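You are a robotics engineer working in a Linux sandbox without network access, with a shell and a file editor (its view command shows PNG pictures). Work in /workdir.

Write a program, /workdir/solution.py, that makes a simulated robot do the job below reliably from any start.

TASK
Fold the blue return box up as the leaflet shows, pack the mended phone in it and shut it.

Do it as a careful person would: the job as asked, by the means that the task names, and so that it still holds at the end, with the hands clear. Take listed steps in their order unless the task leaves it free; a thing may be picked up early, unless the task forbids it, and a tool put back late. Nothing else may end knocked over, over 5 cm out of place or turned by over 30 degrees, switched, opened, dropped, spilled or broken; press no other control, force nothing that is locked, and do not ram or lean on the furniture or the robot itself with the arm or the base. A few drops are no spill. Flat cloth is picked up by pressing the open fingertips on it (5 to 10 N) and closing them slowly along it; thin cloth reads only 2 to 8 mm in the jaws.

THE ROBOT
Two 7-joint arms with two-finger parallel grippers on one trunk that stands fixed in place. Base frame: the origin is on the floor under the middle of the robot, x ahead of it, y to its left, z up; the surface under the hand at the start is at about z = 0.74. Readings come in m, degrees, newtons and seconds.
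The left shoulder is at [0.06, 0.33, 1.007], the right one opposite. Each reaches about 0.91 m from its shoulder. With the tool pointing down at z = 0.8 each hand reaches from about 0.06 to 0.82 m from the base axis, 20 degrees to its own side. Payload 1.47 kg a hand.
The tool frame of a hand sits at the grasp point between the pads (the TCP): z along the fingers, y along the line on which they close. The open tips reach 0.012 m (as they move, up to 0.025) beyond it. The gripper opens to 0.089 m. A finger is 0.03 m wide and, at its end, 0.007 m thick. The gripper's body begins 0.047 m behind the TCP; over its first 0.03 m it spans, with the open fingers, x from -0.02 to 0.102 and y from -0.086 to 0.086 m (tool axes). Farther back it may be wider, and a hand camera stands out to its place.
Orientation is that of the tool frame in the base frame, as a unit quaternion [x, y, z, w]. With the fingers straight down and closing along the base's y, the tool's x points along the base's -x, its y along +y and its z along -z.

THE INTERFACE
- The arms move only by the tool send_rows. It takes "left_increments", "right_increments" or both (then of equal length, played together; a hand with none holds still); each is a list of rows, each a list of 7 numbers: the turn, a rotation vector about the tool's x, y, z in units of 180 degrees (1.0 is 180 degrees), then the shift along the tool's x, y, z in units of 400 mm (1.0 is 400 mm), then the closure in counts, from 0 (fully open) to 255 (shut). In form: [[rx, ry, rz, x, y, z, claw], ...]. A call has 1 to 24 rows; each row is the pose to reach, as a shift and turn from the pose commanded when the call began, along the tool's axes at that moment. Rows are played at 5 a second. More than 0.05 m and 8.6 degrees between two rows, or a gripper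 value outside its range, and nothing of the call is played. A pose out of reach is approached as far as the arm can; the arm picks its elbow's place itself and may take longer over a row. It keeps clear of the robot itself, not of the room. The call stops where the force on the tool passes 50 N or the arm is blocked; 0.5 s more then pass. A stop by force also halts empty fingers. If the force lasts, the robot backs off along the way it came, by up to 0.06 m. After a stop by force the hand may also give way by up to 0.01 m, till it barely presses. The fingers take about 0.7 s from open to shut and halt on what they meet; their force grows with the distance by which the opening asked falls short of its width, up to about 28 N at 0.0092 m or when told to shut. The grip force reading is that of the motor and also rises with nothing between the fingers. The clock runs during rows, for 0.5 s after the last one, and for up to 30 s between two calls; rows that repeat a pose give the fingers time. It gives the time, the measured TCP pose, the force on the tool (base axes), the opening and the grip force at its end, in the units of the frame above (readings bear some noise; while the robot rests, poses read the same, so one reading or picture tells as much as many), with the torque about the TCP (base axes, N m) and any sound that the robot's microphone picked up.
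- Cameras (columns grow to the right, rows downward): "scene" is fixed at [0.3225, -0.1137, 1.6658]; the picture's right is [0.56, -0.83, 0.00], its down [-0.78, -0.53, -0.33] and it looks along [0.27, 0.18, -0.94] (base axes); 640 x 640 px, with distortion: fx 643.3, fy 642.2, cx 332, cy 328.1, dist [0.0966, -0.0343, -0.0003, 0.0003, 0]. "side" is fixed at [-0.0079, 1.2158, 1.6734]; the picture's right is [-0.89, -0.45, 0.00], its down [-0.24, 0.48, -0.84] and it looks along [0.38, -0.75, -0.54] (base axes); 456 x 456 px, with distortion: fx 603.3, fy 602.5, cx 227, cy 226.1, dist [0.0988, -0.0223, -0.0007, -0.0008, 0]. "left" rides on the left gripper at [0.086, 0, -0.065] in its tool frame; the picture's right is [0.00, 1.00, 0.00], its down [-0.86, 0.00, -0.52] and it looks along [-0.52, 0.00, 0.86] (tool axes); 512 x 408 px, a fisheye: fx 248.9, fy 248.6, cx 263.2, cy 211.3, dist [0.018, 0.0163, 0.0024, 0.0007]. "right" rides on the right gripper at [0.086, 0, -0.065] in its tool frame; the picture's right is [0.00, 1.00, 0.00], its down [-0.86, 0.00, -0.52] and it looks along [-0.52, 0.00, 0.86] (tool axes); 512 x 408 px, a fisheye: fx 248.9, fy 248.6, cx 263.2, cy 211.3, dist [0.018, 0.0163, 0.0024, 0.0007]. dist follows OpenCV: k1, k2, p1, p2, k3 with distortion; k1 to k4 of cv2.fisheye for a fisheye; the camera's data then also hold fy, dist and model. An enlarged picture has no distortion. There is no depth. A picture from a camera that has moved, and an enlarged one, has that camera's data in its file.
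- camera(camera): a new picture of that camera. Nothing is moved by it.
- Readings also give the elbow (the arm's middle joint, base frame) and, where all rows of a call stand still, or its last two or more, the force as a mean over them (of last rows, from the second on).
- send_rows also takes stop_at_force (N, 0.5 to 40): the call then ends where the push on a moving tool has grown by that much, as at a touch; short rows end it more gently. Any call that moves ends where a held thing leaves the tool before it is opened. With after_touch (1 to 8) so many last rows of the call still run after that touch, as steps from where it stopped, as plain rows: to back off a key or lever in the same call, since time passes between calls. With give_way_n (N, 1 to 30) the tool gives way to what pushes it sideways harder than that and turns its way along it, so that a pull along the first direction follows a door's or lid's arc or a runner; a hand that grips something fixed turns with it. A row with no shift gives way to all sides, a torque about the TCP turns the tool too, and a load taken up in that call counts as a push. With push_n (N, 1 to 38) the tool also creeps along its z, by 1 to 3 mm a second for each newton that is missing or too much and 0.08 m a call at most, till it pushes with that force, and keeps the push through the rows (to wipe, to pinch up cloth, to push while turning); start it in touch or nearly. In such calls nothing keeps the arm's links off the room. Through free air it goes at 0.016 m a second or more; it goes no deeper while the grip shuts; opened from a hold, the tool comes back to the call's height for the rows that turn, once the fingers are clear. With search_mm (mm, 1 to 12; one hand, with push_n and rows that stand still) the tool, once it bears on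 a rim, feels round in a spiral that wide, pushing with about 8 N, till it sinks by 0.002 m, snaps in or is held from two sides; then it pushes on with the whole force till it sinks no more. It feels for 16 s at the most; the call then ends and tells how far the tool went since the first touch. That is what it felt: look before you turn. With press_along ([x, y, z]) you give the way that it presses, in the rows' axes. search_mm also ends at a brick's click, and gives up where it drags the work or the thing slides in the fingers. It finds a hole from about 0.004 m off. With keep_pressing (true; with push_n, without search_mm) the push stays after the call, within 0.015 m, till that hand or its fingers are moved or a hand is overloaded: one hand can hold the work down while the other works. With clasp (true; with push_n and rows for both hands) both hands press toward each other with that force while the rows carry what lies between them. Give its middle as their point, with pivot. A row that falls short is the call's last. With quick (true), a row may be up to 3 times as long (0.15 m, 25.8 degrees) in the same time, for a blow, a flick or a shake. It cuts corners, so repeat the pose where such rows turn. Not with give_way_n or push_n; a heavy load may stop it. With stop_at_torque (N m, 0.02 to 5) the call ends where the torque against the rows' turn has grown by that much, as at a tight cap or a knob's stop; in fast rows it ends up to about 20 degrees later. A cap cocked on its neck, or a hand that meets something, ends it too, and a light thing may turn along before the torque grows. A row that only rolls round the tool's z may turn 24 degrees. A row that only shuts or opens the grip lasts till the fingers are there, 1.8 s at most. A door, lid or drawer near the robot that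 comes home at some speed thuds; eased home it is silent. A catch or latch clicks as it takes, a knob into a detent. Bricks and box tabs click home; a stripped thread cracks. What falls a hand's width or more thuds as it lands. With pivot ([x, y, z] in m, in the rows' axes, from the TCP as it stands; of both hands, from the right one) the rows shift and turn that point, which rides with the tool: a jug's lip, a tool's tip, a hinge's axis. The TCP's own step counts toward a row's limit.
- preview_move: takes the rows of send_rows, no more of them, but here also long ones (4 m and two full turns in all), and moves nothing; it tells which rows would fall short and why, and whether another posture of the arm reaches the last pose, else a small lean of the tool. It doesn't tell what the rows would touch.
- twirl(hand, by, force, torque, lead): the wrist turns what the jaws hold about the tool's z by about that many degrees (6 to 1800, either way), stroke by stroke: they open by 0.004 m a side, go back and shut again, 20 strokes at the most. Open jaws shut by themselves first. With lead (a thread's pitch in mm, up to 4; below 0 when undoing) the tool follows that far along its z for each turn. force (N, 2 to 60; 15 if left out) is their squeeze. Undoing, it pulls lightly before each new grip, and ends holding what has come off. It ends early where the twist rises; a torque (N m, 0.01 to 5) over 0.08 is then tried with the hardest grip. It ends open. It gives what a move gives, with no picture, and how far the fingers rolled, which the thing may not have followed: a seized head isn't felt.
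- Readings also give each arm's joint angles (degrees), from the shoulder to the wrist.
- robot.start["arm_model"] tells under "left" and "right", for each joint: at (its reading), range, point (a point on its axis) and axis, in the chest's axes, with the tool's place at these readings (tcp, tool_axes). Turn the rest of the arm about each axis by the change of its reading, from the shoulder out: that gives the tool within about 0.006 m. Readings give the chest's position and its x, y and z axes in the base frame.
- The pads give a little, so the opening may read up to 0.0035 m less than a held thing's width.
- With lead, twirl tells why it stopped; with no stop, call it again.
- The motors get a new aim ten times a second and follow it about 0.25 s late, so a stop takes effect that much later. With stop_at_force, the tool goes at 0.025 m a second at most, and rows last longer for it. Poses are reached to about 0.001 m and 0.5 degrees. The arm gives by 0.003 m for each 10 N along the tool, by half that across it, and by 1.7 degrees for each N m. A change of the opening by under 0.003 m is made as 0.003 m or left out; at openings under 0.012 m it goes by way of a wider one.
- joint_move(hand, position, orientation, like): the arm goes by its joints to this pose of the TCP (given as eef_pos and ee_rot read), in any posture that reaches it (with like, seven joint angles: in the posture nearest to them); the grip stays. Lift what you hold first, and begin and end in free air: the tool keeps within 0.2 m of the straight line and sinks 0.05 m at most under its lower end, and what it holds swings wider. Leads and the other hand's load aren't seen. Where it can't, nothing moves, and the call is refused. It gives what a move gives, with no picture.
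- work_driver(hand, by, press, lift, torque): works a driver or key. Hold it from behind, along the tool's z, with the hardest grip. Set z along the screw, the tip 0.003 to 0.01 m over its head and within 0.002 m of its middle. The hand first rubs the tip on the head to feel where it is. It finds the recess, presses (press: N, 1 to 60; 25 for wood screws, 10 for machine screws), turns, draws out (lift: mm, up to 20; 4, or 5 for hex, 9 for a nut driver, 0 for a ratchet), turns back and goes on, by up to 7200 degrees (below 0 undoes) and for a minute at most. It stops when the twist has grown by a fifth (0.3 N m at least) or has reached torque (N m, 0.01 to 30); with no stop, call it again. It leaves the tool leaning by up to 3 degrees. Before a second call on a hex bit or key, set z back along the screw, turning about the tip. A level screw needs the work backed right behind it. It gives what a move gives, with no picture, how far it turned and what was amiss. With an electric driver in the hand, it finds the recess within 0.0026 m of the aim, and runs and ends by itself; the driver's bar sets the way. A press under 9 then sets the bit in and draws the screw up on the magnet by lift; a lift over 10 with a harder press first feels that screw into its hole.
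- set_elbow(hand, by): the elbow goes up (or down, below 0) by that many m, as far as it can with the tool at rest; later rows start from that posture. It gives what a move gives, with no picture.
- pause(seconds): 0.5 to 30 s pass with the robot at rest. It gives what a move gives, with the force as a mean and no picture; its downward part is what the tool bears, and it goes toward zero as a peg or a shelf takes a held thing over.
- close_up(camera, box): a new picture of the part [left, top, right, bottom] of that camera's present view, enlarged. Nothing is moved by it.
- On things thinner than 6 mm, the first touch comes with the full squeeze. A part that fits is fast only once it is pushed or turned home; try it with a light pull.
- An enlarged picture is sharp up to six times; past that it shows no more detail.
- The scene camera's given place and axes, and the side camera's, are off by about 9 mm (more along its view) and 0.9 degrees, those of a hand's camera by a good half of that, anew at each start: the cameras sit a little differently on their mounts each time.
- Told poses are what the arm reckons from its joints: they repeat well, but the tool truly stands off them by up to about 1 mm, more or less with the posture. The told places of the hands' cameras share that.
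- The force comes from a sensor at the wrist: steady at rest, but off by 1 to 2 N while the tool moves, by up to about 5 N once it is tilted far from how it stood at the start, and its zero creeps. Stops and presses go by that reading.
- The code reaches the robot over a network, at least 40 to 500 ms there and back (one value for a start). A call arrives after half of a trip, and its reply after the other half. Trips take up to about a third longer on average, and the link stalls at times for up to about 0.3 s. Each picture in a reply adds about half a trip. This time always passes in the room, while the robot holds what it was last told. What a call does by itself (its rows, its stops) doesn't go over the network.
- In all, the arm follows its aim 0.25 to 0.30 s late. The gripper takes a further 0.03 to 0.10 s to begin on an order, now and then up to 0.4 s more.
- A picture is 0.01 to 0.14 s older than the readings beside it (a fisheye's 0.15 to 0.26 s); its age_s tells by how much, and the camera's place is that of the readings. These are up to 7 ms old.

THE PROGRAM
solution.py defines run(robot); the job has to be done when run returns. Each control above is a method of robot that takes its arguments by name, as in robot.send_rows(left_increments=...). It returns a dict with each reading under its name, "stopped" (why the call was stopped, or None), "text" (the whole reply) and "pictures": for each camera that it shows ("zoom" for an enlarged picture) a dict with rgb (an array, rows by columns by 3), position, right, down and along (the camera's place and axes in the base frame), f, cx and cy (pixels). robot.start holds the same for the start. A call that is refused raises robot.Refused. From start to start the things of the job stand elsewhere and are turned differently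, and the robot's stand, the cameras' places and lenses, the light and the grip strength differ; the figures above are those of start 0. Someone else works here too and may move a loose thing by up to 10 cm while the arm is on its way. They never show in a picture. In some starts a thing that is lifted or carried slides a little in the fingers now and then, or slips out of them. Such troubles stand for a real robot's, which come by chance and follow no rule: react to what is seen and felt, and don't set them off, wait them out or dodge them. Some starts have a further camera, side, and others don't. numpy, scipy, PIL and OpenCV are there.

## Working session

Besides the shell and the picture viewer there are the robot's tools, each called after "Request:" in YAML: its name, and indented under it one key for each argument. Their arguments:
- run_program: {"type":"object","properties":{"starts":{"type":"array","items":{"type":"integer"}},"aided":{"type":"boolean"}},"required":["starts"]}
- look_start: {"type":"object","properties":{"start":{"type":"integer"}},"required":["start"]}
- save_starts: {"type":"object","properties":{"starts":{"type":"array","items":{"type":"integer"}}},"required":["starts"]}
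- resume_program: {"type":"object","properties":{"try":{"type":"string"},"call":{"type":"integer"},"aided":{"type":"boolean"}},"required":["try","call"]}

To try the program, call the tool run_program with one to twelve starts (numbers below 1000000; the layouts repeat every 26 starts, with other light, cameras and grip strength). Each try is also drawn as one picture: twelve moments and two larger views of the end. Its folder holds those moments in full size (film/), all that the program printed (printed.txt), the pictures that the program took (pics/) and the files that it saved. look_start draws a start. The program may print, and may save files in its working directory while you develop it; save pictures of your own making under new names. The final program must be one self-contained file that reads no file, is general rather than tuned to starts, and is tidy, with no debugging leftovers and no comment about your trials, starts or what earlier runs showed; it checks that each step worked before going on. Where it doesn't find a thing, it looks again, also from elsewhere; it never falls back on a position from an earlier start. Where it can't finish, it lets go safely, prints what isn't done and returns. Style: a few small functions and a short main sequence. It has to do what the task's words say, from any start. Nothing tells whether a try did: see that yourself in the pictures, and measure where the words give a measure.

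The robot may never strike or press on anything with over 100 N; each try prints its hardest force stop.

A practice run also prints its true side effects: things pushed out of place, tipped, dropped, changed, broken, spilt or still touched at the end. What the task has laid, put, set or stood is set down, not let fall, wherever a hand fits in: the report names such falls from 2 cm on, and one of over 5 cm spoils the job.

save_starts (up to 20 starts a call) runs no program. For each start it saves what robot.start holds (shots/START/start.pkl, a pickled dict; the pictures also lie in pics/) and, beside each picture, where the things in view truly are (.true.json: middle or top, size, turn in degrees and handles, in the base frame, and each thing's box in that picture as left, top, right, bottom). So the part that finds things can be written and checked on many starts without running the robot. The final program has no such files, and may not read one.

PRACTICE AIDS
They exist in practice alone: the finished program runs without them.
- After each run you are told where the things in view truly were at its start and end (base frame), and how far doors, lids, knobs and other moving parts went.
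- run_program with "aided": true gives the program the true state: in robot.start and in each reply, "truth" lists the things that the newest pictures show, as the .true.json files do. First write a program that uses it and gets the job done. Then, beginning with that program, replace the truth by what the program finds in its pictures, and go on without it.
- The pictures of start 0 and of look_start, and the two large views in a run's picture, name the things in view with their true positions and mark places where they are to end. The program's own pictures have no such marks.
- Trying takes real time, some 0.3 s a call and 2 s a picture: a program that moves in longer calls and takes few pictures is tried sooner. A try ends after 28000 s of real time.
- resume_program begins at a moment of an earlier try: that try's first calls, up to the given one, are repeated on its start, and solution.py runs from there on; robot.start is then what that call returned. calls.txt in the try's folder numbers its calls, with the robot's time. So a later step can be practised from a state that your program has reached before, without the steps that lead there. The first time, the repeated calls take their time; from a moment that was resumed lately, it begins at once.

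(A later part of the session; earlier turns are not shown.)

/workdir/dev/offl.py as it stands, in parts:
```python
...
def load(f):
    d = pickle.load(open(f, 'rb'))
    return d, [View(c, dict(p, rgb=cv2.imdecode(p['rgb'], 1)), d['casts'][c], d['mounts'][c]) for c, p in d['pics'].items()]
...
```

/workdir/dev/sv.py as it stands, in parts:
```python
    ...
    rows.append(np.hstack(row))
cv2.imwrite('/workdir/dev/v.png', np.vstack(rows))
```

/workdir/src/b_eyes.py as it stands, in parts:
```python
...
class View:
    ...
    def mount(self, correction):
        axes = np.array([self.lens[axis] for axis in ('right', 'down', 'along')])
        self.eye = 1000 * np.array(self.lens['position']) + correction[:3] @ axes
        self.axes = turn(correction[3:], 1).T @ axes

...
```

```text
truly, at the end (base frame, m): blue return box middle [0.489, 0.004, 0.741], turned 1.0 degrees; mended phone middle [0.493, 0.006, 0.751], turned -89.0 degrees; blue return box inside top [0.489, 0.008, 0.743], turned 1.0 degrees; blue return box back wall middle [0.489, 0.06, 0.766], turned to 91.2 degrees (shut 90.0, open 0.0); blue return box front wall middle [0.49, -0.053, 0.765], turned to 89.3 degrees (shut 90.0, open 0.0); blue return box tuck flap middle [0.49, -0.05, 0.764], turned to 88.2 degrees (shut 90.0, open 0.0); blue return box left back ear middle [0.394, 0.034, 0.764], turned to 89.5 degrees (shut 90.0, open 0.0); blue return box lid middle [0.489, 0.004, 0.787], turned to 91.2 degrees (shut 90.0, open 0.0); blue return box left front ear middle [0.394, -0.029, 0.765], turned to 89.5 degrees (shut 90.0, open 0.0); blue return box left wall top middle [0.394, 0.003, 0.79], turned to 85.5 degrees (shut 90.0, open 0.0); blue return box left lid wing middle [0.402,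 0.003, 0.77], turned to 88.6 degrees (shut 90.0, open 0.0); blue return box left inner wall middle [0.398, 0.003, 0.767], turned to 93.7 degrees (shut 90.0, open 0.0); blue return box left outer wall middle [0.391, 0.003, 0.766], turned to 89.4 degrees (shut 90.0, open 0.0); blue return box right back ear middle [0.584, 0.036, 0.764], turned to 89.5 degrees (shut 90.0, open 0.0); blue return box right wall top middle [0.584, 0.005, 0.789], turned to 92.3 degrees (shut 90.0, open 0.0); blue return box right front ear middle [0.585, -0.027, 0.765], turned to 89.5 degrees (shut 90.0, open 0.0)
truly, parts that move: blue return box left front ear turns from 90 (shut) to 0 (open) degrees: -0 at the start, -49.8 to 145.3 on the way, 89.5 at the end; blue return box left outer wall turns from 90 (shut) to 0 (open) degrees: 0 at the start, 0 to 90.6 on the way, 89.4 at the end; blue return box left wall top turns from 90 (shut) to 0 (open) degrees: 0 at the start, 0 to 100.5 on the way, 85.5 at the end; blue return box front wall turns from 90 (shut) to 0 (open) degrees: 0 at the start, 0 to 151.9 on the way, 89.3 at the end; blue return box left inner wall turns from 90 (shut) to 0 (open) degrees: 0 at the start, 0 to 109.2 on the way, 93.7 at the end; blue return box left back ear turns from 90 (shut) to 0 (open) degrees: 0 at the start, -5.3 to 143.8 on the way, 89.5 at the end; blue return box back wall turns from 90 (shut) to 0 (open) degrees: -0 at the start, -0.1 to 137.1 on the way, 91.2 at the end; blue return box right front ear turns from 90 (shut) to 0 (open) degrees: -0 at the start, -49.8 to 147.7 on the way, 89.5 at the end
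The box is folded and shut, with the phone in it.

start 4024: the program ran to its end; ended at 884 s after 486 calls; force stops 0; side effects: none; picture: runs/129_start4024/film.png
truly, at the start (base frame, m): blue return box middle [0.543, 0.037, 0.741], turned -41.0 degrees; mended phone middle [0.661, -0.206, 0.748], turned -165.0 degrees; blue return box inside top [0.546, 0.04, 0.743], turned -41.0 degrees; blue return box front wall middle [0.49, -0.023, 0.741], turned to 0.0 degrees (shut 90.0, open 0.0); blue return box right front ear middle [0.58, -0.101, 0.741], turned to -0.0 degrees (shut 90.0, open 0.0); blue return box left inner wall middle [0.411, 0.154, 0.741], turned to 0.0 degrees (shut 90.0, open 0.0); blue return box left back ear middle [0.506, 0.175, 0.741], turned to 0.0 degrees (shut 90.0, open 0.0); blue return box left wall top middle [0.431, 0.136, 0.741], turned to 0.0 degrees (shut 90.0, open 0.0); blue return box left outer wall middle [0.452, 0.118, 0.741], turned to 0.0 degrees (shut 90.0, open 0.0); blue return box left front ear middle [0.401, 0.057, 0.741], turned to -0.0 degrees (shut 90.0, open 0.0); blue return box left lid wing middle [0.572, 0.227, 0.741], turned to 0.0 degrees (shut 90.0, open 0.0); blue return box right outer wall middle [0.635, -0.044, 0.741], turned to 0.0 degrees (shut 90.0, open 0.0); blue return box right wall top middle [0.656, -0.062, 0.741], turned to 0.0 degrees (shut 90.0, open 0.0); blue return box right inner wall middle [0.676, -0.08, 0.741], turned to 0.0 degrees (shut 90.0, open 0.0); blue return box back wall middle [0.597, 0.097, 0.741], turned to -0.0 degrees (shut 90.0, open 0.0); blue return box lid middle [0.649, 0.156, 0.741], turned to -0.0 degrees (shut 90.0, open 0.0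)
truly, at the end (base frame, m): blue return box middle [0.503, 0.003, 0.741], turned 0.0 degrees; mended phone middle [0.508, 0.007, 0.751], turned -89.0 degrees; blue return box inside top [0.503, 0.007, 0.743], turned 0.0 degrees; blue return box back wall middle [0.502, 0.059, 0.766], turned to 91.1 degrees (shut 90.0, open 0.0); blue return box front wall middle [0.503, -0.054, 0.765], turned to 89.4 degrees (shut 90.0, open 0.0); blue return box tuck flap middle [0.503, -0.05, 0.764], turned to 88.1 degrees (shut 90.0, open 0.0); blue return box left back ear middle [0.407, 0.034, 0.764], turned to 89.5 degrees (shut 90.0, open 0.0); blue return box left front ear middle [0.408, -0.03, 0.765], turned to 89.5 degrees (shut 90.0, open 0.0); blue return box left wall top middle [0.407, 0.002, 0.79], turned to 85.4 degrees (shut 90.0, open 0.0); blue return box lid middle [0.503, 0.004, 0.787], turned to 91.3 degrees (shut 90.0, open 0.0); blue return box left lid wing middle [0.415, 0.002, 0.77], turned to 88.6 degrees (shut 90.0, open 0.0); blue return box left inner wall middle [0.411, 0.003, 0.767], turned to 93.7 degrees (shut 90.0, open 0.0); blue return box left outer wall middle [0.404, 0.002, 0.766], turned to 89.4 degrees (shut 90.0, open 0.0); blue return box right back ear middle [0.598, 0.036, 0.764], turned to 89.5 degrees (shut 90.0, open 0.0); blue return box right wall top middle [0.598, 0.004, 0.789], turned to 92.6 degrees (shut 90.0, open 0.0); blue return box right front ear middle [0.598, -0.028, 0.765], turned to 89.5 degrees (shut 90.0, open 0.0)
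truly, parts that move: blue return box front wall turns from 90 (shut) to 0 (open) degrees: 0 at the start, 0 to 150.2 on the way, 89.4 at the end; blue return box right front ear turns from 90 (shut) to 0 (open) degrees: -0 at the start, -43.2 to 144.9 on the way, 89.5 at the end; blue return box left inner wall turns from 90 (shut) to 0 (open) degrees: 0 at the start, 0 to 109.9 on the way, 93.7 at the end; blue return box left back ear turns from 90 (shut) to 0 (open) degrees: 0 at the start, -6.1 to 145.9 on the way, 89.5 at the end; blue return box left wall top turns from 90 (shut) to 0 (open) degrees: 0 at the start, 0 to 98.5 on the way, 85.4 at the end; blue return box left outer wall turns from 90 (shut) to 0 (open) degrees: 0 at the start, 0 to 90.6 on the way, 89.4 at the end; blue return box left front ear turns from 90 (shut) to 0 (open) degrees: -0 at the start, -43.2 to 143.1 on the way, 89.5 at the end; blue return box left lid wing turns from 90 (shut) to 0 (open) degrees: 0 at the start, -0.1 to 147.5 on the way, 88.6 at the end
The box is folded and shut, with the phone in it.

start 4025: the program ran to its end; ended at 901 s after 492 calls; force stops 0; side effects: none; picture: runs/129_start4025/film.png
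truly, at the start (base frame, m): blue return box middle [0.535, -0.018, 0.741], turned -117.0 degrees; mended phone middle [0.637, -0.374, 0.748], turned 88.0 degrees; blue return box inside top [0.539, -0.019, 0.743], turned -117.0 degrees; blue return box right inner wall middle [0.455, -0.175, 0.741], turned to 0.0 degrees (shut 90.0, open 0.0); blue return box right wall top middle [0.467, -0.151, 0.741], turned to 0.0 degrees (shut 90.0, open 0.0); blue return box front wall middle [0.464, 0.019, 0.741], turned to 0.0 degrees (shut 90.0, open 0.0); blue return box right outer wall middle [0.479, -0.127, 0.741], turned to 0.0 degrees (shut 90.0, open 0.0); blue return box left front ear middle [0.519, 0.125, 0.741], turned to -0.0 degrees (shut 90.0, open 0.0); blue return box right front ear middle [0.41, -0.088, 0.741], turned to -0.0 degrees (shut 90.0, open 0.0); blue return box right back ear middle [0.551, -0.16, 0.741], turned to 0.0 degrees (shut 90.0, open 0.0); blue return box left outer wall middle [0.591, 0.091, 0.741], turned to 0.0 degrees (shut 90.0, open 0.0); blue return box left wall top middle [0.603, 0.116, 0.741], turned to 0.0 degrees (shut 90.0, open 0.0); blue return box right lid wing middle [0.631, -0.184, 0.741], turned to 0.0 degrees (shut 90.0, open 0.0); blue return box left inner wall middle [0.615, 0.14, 0.741], turned to 0.0 degrees (shut 90.0, open 0.0); blue return box back wall middle [0.607, -0.054, 0.741], turned to -0.0 degrees (shut 90.0, open 0.0); blue return box left back ear middle [0.66, 0.053, 0.741], turned to 0.0 degrees (shut 90.0, open 0.0)
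truly, at the end (base frame, m): blue return box middle [0.501, 0.005, 0.741], turned -1.0 degrees; mended phone middle [0.505, 0.007, 0.751], turned 89.0 degrees; blue return box inside top [0.501, 0.009, 0.743], turned -1.0 degrees; blue return box back wall middle [0.501, 0.061, 0.766], turned to 91.2 degrees (shut 90.0, open 0.0); blue return box front wall middle [0.5, -0.052, 0.765], turned to 89.3 degrees (shut 90.0, open 0.0); blue return box tuck flap middle [0.5, -0.049, 0.764], turned to 88.2 degrees (shut 90.0, open 0.0); blue return box left back ear middle [0.406, 0.037, 0.764], turned to 89.5 degrees (shut 90.0, open 0.0); blue return box left wall top middle [0.405, 0.006, 0.79], turned to 88.5 degrees (shut 90.0, open 0.0); blue return box lid middle [0.501, 0.006, 0.787], turned to 91.2 degrees (shut 90.0, open 0.0); blue return box left front ear middle [0.405, -0.026, 0.765], turned to 89.5 degrees (shut 90.0, open 0.0); blue return box left lid wing middle [0.413, 0.005, 0.77], turned to 88.6 degrees (shut 90.0, open 0.0); blue return box left inner wall middle [0.409, 0.006, 0.766], turned to 90.6 degrees (shut 90.0, open 0.0); blue return box left outer wall middle [0.402, 0.006, 0.766], turned to 89.4 degrees (shut 90.0, open 0.0); blue return box right back ear middle [0.596, 0.035, 0.764], turned to 89.5 degrees (shut 90.0, open 0.0); blue return box right wall top middle [0.596, 0.004, 0.789], turned to 92.6 degrees (shut 90.0, open 0.0); blue return box right front ear middle [0.595, -0.028, 0.765], turned to 89.5 degrees (shut 90.0, open 0.0)
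truly, parts that move: blue return box right inner wall turns from 90 (shut) to 0 (open) degrees: 0 at the start, 0 to 109.3 on the way, 86.5 at the end; blue return box right wall top turns from 90 (shut) to 0 (open) degrees: 0 at the start, 0 to 99 on the way, 92.6 at the end; blue return box front wall turns from 90 (shut) to 0 (open) degrees: 0 at the start, 0 to 152.6 on the way, 89.3 at the end; blue return box right outer wall turns from 90 (shut) to 0 (open) degrees: 0 at the start, 0 to 90.6 on the way, 89.4 at the end; blue return box left front ear turns from 90 (shut) to 0 (open) degrees: -0 at the start, -52.3 to 143.4 on the way, 89.5 at the end; blue return box right front ear turns from 90 (shut) to 0 (open) degrees: -0 at the start, -52.3 to 147 on the way, 89.5 at the end; blue return box right back ear turns from 90 (shut) to 0 (open) degrees: 0 at the start, -3.1 to 142 on the way, 89.5 at the end; blue return box left outer wall turns from 90 (shut) to 0 (open) degrees: 0 at the start, 0 to 90.6 on the way, 89.4 at the end
The box is folded and shut, with the phone in it.

start 4026: the program ran to its end; ended at 778 s after 484 calls; force stops 0; side effects: none; picture: runs/129_start4026/film.png
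truly, at the start (base frame, m): blue return box middle [0.564, 0.123, 0.741], turned 18.0 degrees; mended phone middle [0.773, -0.12, 0.748], turned 179.0 degrees; blue return box inside top [0.563, 0.127, 0.743], turned 18.0 degrees; blue return box left back ear middle [0.426, 0.161, 0.741], turned to 0.0 degrees (shut 90.0, open 0.0); blue return box left lid wing middle [0.415, 0.244, 0.741], turned to 0.0 degrees (shut 90.0, open 0.0); blue return box left outer wall middle [0.448, 0.085, 0.741], turned to -0.0 degrees (shut 90.0, open 0.0); blue return box left wall top middle [0.422, 0.077, 0.741], turned to -0.0 degrees (shut 90.0, open 0.0); blue return box back wall middle [0.539, 0.2, 0.741], turned to -0.0 degrees (shut 90.0, open 0.0); blue return box left inner wall middle [0.397, 0.068, 0.741], turned to -0.0 degrees (shut 90.0, open 0.0); blue return box lid middle [0.515, 0.275, 0.741], turned to -0.0 degrees (shut 90.0, open 0.0); blue return box tuck flap middle [0.491, 0.346, 0.741], turned to -0.0 degrees (shut 90.0, open 0.0); blue return box left front ear middle [0.476, 0.011, 0.741], turned to -0.0 degrees (shut 90.0, open 0.0); blue return box front wall middle [0.59, 0.047, 0.741], turned to 0.0 degrees (shut 90.0, open 0.0); blue return box right lid wing middle [0.613, 0.309, 0.741], turned to 0.0 degrees (shut 90.0, open 0.0); blue return box right back ear middle [0.653, 0.236, 0.741], turned to 0.0 degrees (shut 90.0, open 0.0); blue return box right outer wall middle [0.681, 0.162, 0.741], turned to -0.0 degrees (shut 90.0, open 0.0)
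truly, at the end (base frame, m): blue return box middle [0.503, 0.01, 0.741], turned -1.0 degrees; mended phone middle [0.505, 0.015, 0.751], turned 89.0 degrees; blue return box inside top [0.503, 0.014, 0.743], turned -1.0 degrees; blue return box back wall middle [0.503, 0.066, 0.766], turned to 91.2 degrees (shut 90.0, open 0.0); blue return box front wall middle [0.502, -0.046, 0.765], turned to 89.3 degrees (shut 90.0, open 0.0); blue return box tuck flap middle [0.502, -0.043, 0.765], turned to 88.7 degrees (shut 90.0, open 0.0); blue return box left back ear middle [0.408, 0.043, 0.764], turned to 89.5 degrees (shut 90.0, open 0.0); blue return box left wall top middle [0.407, 0.012, 0.79], turned to 85.2 degrees (shut 90.0, open 0.0); blue return box lid middle [0.503, 0.011, 0.788], turned to 90.8 degrees (shut 90.0, open 0.0); blue return box left front ear middle [0.407, -0.021, 0.765], turned to 89.5 degrees (shut 90.0, open 0.0); blue return box left lid wing middle [0.415, 0.011, 0.77], turned to 88.6 degrees (shut 90.0, open 0.0); blue return box left inner wall middle [0.411, 0.012, 0.767], turned to 93.9 degrees (shut 90.0, open 0.0); blue return box left outer wall middle [0.404, 0.012, 0.766], turned to 89.4 degrees (shut 90.0, open 0.0); blue return box right back ear middle [0.598, 0.04, 0.764], turned to 89.5 degrees (shut 90.0, open 0.0); blue return box right wall top middle [0.598, 0.009, 0.79], turned to 90.3 degrees (shut 90.0, open 0.0); blue return box right front ear middle [0.597, -0.023, 0.765], turned to 89.5 degrees (shut 90.0, open 0.0)
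truly, parts that move: blue return box left back ear turns from 90 (shut) to 0 (open) degrees: 0 at the start, -4.2 to 147.1 on the way, 89.5 at the end; blue return box left lid wing turns from 90 (shut) to 0 (open) degrees: 0 at the start, 0 to 144.7 on the way, 88.6 at the end; blue return box left outer wall turns from 90 (shut) to 0 (open) degrees: -0 at the start, -0.1 to 90.6 on the way, 89.4 at the end; blue return box left wall top turns from 90 (shut) to 0 (open) degrees: -0 at the start, -0 to 99.9 on the way, 85.2 at the end; blue return box back wall turns from 90 (shut) to 0 (open) degrees: -0 at the start, -0.1 to 136.6 on the way, 91.2 at the end; blue return box left inner wall turns from 90 (shut) to 0 (open) degrees: -0 at the start, -0 to 109.2 on the way, 93.9 at the end; blue return box lid turns from 90 (shut) to 0 (open) degrees: -0 at the start, -65.6 to 90.8 on the way, 90.8 at the end; blue return box tuck flap turns from 90 (shut) to 0 (open) degrees: -0 at the start, -1 to 114.1 on the way, 88.7 at the end
The box is folded and shut, with the phone in it.

start 4027: the program ran to its end; ended at 864 s after 500 calls; force stops 0; side effects: none; picture: runs/129_start4027/film.png
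truly, at the start (base frame, m): blue return box middle [0.554, 0.026, 0.741], turned -71.0 degrees; mended phone middle [0.696, -0.208, 0.748], turned -135.0 degrees; blue return box inside top [0.558, 0.027, 0.743], turned -71.0 degrees; blue return box left back ear middle [0.59, 0.164, 0.741], turned to 0.0 degrees (shut 90.0, open 0.0); blue return box left inner wall middle [0.497, 0.193, 0.741], turned to 0.0 degrees (shut 90.0, open 0.0); blue return box left wall top middle [0.505, 0.167, 0.741], turned to 0.0 degrees (shut 90.0, open 0.0); blue return box left outer wall middle [0.514, 0.141, 0.741], turned to 0.0 degrees (shut 90.0, open 0.0); blue return box left lid wing middle [0.673, 0.177, 0.741], turned to 0.0 degrees (shut 90.0, open 0.0); blue return box left front ear middle [0.44, 0.113, 0.741], turned to -0.0 degrees (shut 90.0, open 0.0); blue return box back wall middle [0.63, 0.052, 0.741], turned to -0.0 degrees (shut 90.0, open 0.0); blue return box lid middle [0.705, 0.078, 0.741], turned to -0.0 degrees (shut 90.0, open 0.0); blue return box front wall middle [0.478, -0.001, 0.741], turned to 0.0 degrees (shut 90.0, open 0.0); blue return box right front ear middle [0.518, -0.113, 0.741], turned to -0.0 degrees (shut 90.0, open 0.0); blue return box tuck flap middle [0.776, 0.102, 0.741], turned to -0.0 degrees (shut 90.0, open 0.0); blue return box right wall top middle [0.603, -0.116, 0.741], turned to 0.0 degrees (shut 90.0, open 0.0); blue return box right outer wall middle [0.594, -0.09, 0.741], turned to 0.0 degrees (shut 90.0, open 0.0)
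truly, at the end (base frame, m): blue return box middle [0.517, 0.009, 0.741], turned 0.0 degrees; blue return box inside top [0.517, 0.013, 0.743], turned 0.0 degrees; blue return box back wall middle [0.517, 0.065, 0.766], turned to 91.2 degrees (shut 90.0, open 0.0); blue return box front wall middle [0.517, -0.048, 0.765], turned to 89.3 degrees (shut 90.0, open 0.0); blue return box left back ear middle [0.422, 0.041, 0.764], turned to 89.5 degrees (shut 90.0, open 0.0); blue return box tuck flap middle [0.517, -0.045, 0.765], turned to 88.6 degrees (shut 90.0, open 0.0); blue return box left wall top middle [0.421, 0.009, 0.79], turned to 89.4 degrees (shut 90.0, open 0.0); blue return box left front ear middle [0.422, -0.023, 0.765], turned to 89.5 degrees (shut 90.0, open 0.0); blue return box lid middle [0.517, 0.01, 0.787], turned to 90.9 degrees (shut 90.0, open 0.0); blue return box left lid wing middle [0.429, 0.009, 0.77], turned to 88.6 degrees (shut 90.0, open 0.0); blue return box left inner wall middle [0.425, 0.009, 0.766], turned to 89.7 degrees (shut 90.0, open 0.0); blue return box left outer wall middle [0.418, 0.009, 0.766], turned to 89.4 degrees (shut 90.0, open 0.0); blue return box right wall top middle [0.612, 0.009, 0.789], turned to 91.0 degrees (shut 90.0, open 0.0); blue return box right front ear middle [0.612, -0.023, 0.765], turned to 89.5 degrees (shut 90.0, open 0.0); blue return box right lid wing middle [0.604, 0.008, 0.77], turned to 88.6 degrees (shut 90.0, open 0.0); blue return box right inner wall middle [0.608, 0.009, 0.766], turned to 88.1 degrees (shut 90.0, open 0.0)
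truly, parts that move: blue return box left back ear turns from 90 (shut) to 0 (open) degrees: 0 at the start, -6.1 to 144.1 on the way, 89.5 at the end; blue return box left inner wall turns from 90 (shut) to 0 (open) degrees: 0 at the start, 0 to 99.3 on the way, 89.7 at the end; blue return box left wall top turns from 90 (shut) to 0 (open) degrees: 0 at the start, 0 to 98.6 on the way, 89.4 at the end; blue return box left outer wall turns from 90 (shut) to 0 (open) degrees: 0 at the start, 0 to 90.6 on the way, 89.4 at the end; blue return box left lid wing turns from 90 (shut) to 0 (open) degrees: 0 at the start, 0 to 143.2 on the way, 88.6 at the end; blue return box left front ear turns from 90 (shut) to 0 (open) degrees: -0 at the start, -46.1 to 144.9 on the way, 89.5 at the end; blue return box back wall turns from 90 (shut) to 0 (open) degrees: -0 at the start, -0.1 to 137.5 on the way, 91.2 at the end; blue return box lid turns from 90 (shut) to 0 (open) degrees: -0 at the start, -66.6 to 90.9 on the way, 90.9 at the end
The box is folded and shut, with the phone in it.
```

```bash
cd /workdir && ls runs/129_start4020/film | head -20; ls runs/129_start4020/pics | tail -4; python3 - <<'E'
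import glob, json, cv2, numpy as np
tiles=[]
for d in sorted(glob.glob('runs/129_*')):
    fs=sorted(glob.glob(d+'/pics/*_scene.png')); pair=[]
    for f in (fs[-3], fs[-1]):
        j=json.load(open(f[:-4]+'.json')); p=np.array([.505,.005,.76])-j['position']; x,y,z=[p@j[a] for a in ('right','down','along')]
        u,v=int(j['cx']+j['f']*x/z),int(j['cy']+j['f']*y/z); im=cv2.imread(f); u,v=np.clip([u,v],120,im.shape[0]-120)
        pair.append(cv2.resize(im[v-120:v+120,u-120:u+120],(200,200)))
    t=np.hstack(pair); cv2.putText(t,d[-4:],(4,16),0,.55,(0,0,255),2); tiles.append(t)
cv2.imwrite('dev/v.png',np.vstack([np.hstack(tiles[i:i+3]) for i in range(0,12,3)]))
E
```

```text
00_0s.png
01_67s.png
02_122s.png
03_169s.png
04_314s.png
05_420s.png
06_526s.png
07_675s.png
08_761s.png
09_782s.png
10_829s.png
11_876s.png
505_left.json
505_left.png
506_right.json
506_right.png
```

View /workdir/dev/v.png

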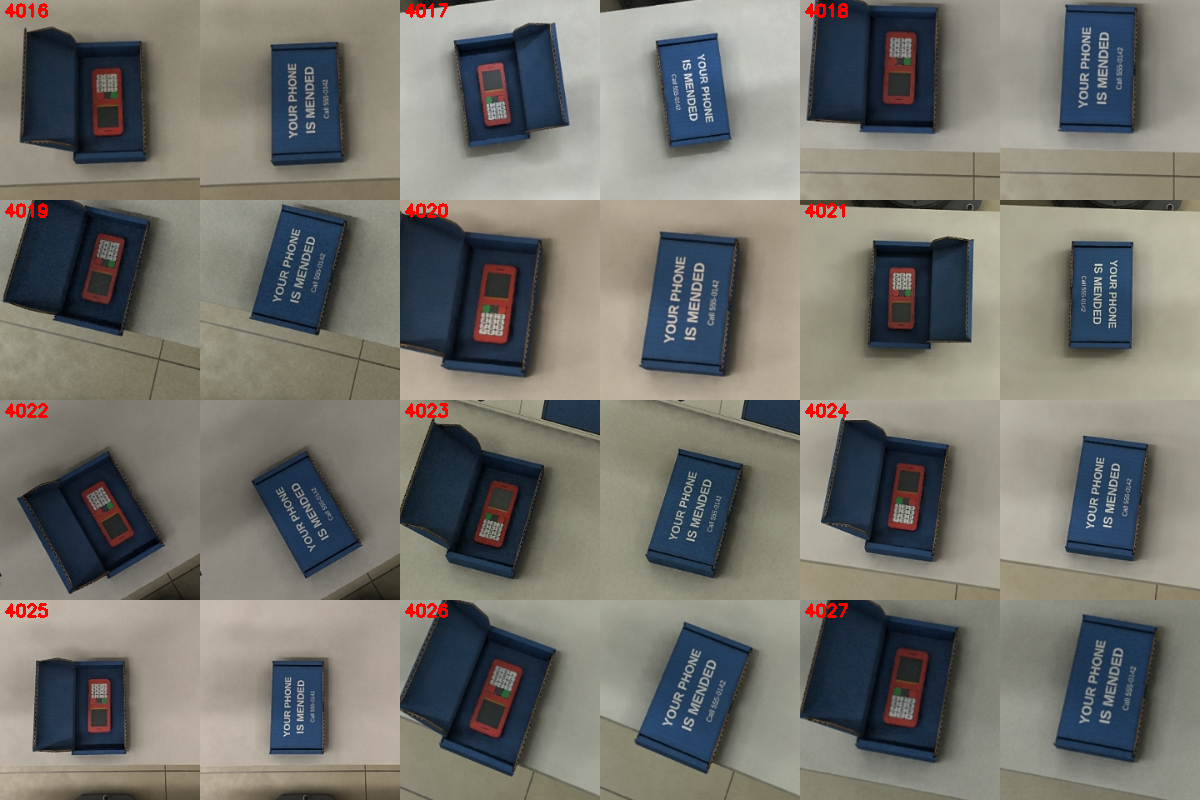

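```bash
cd /workdir && cmp solution.py final_v4.py && echo same && python3 -m py_compile solution.py && echo compiles && wc -l solution.py && grep -nE "open\(|pickle|truth|imwrite|\.save\(" solution.py | head
```

```text
same
compiles
1212 solution.py
```

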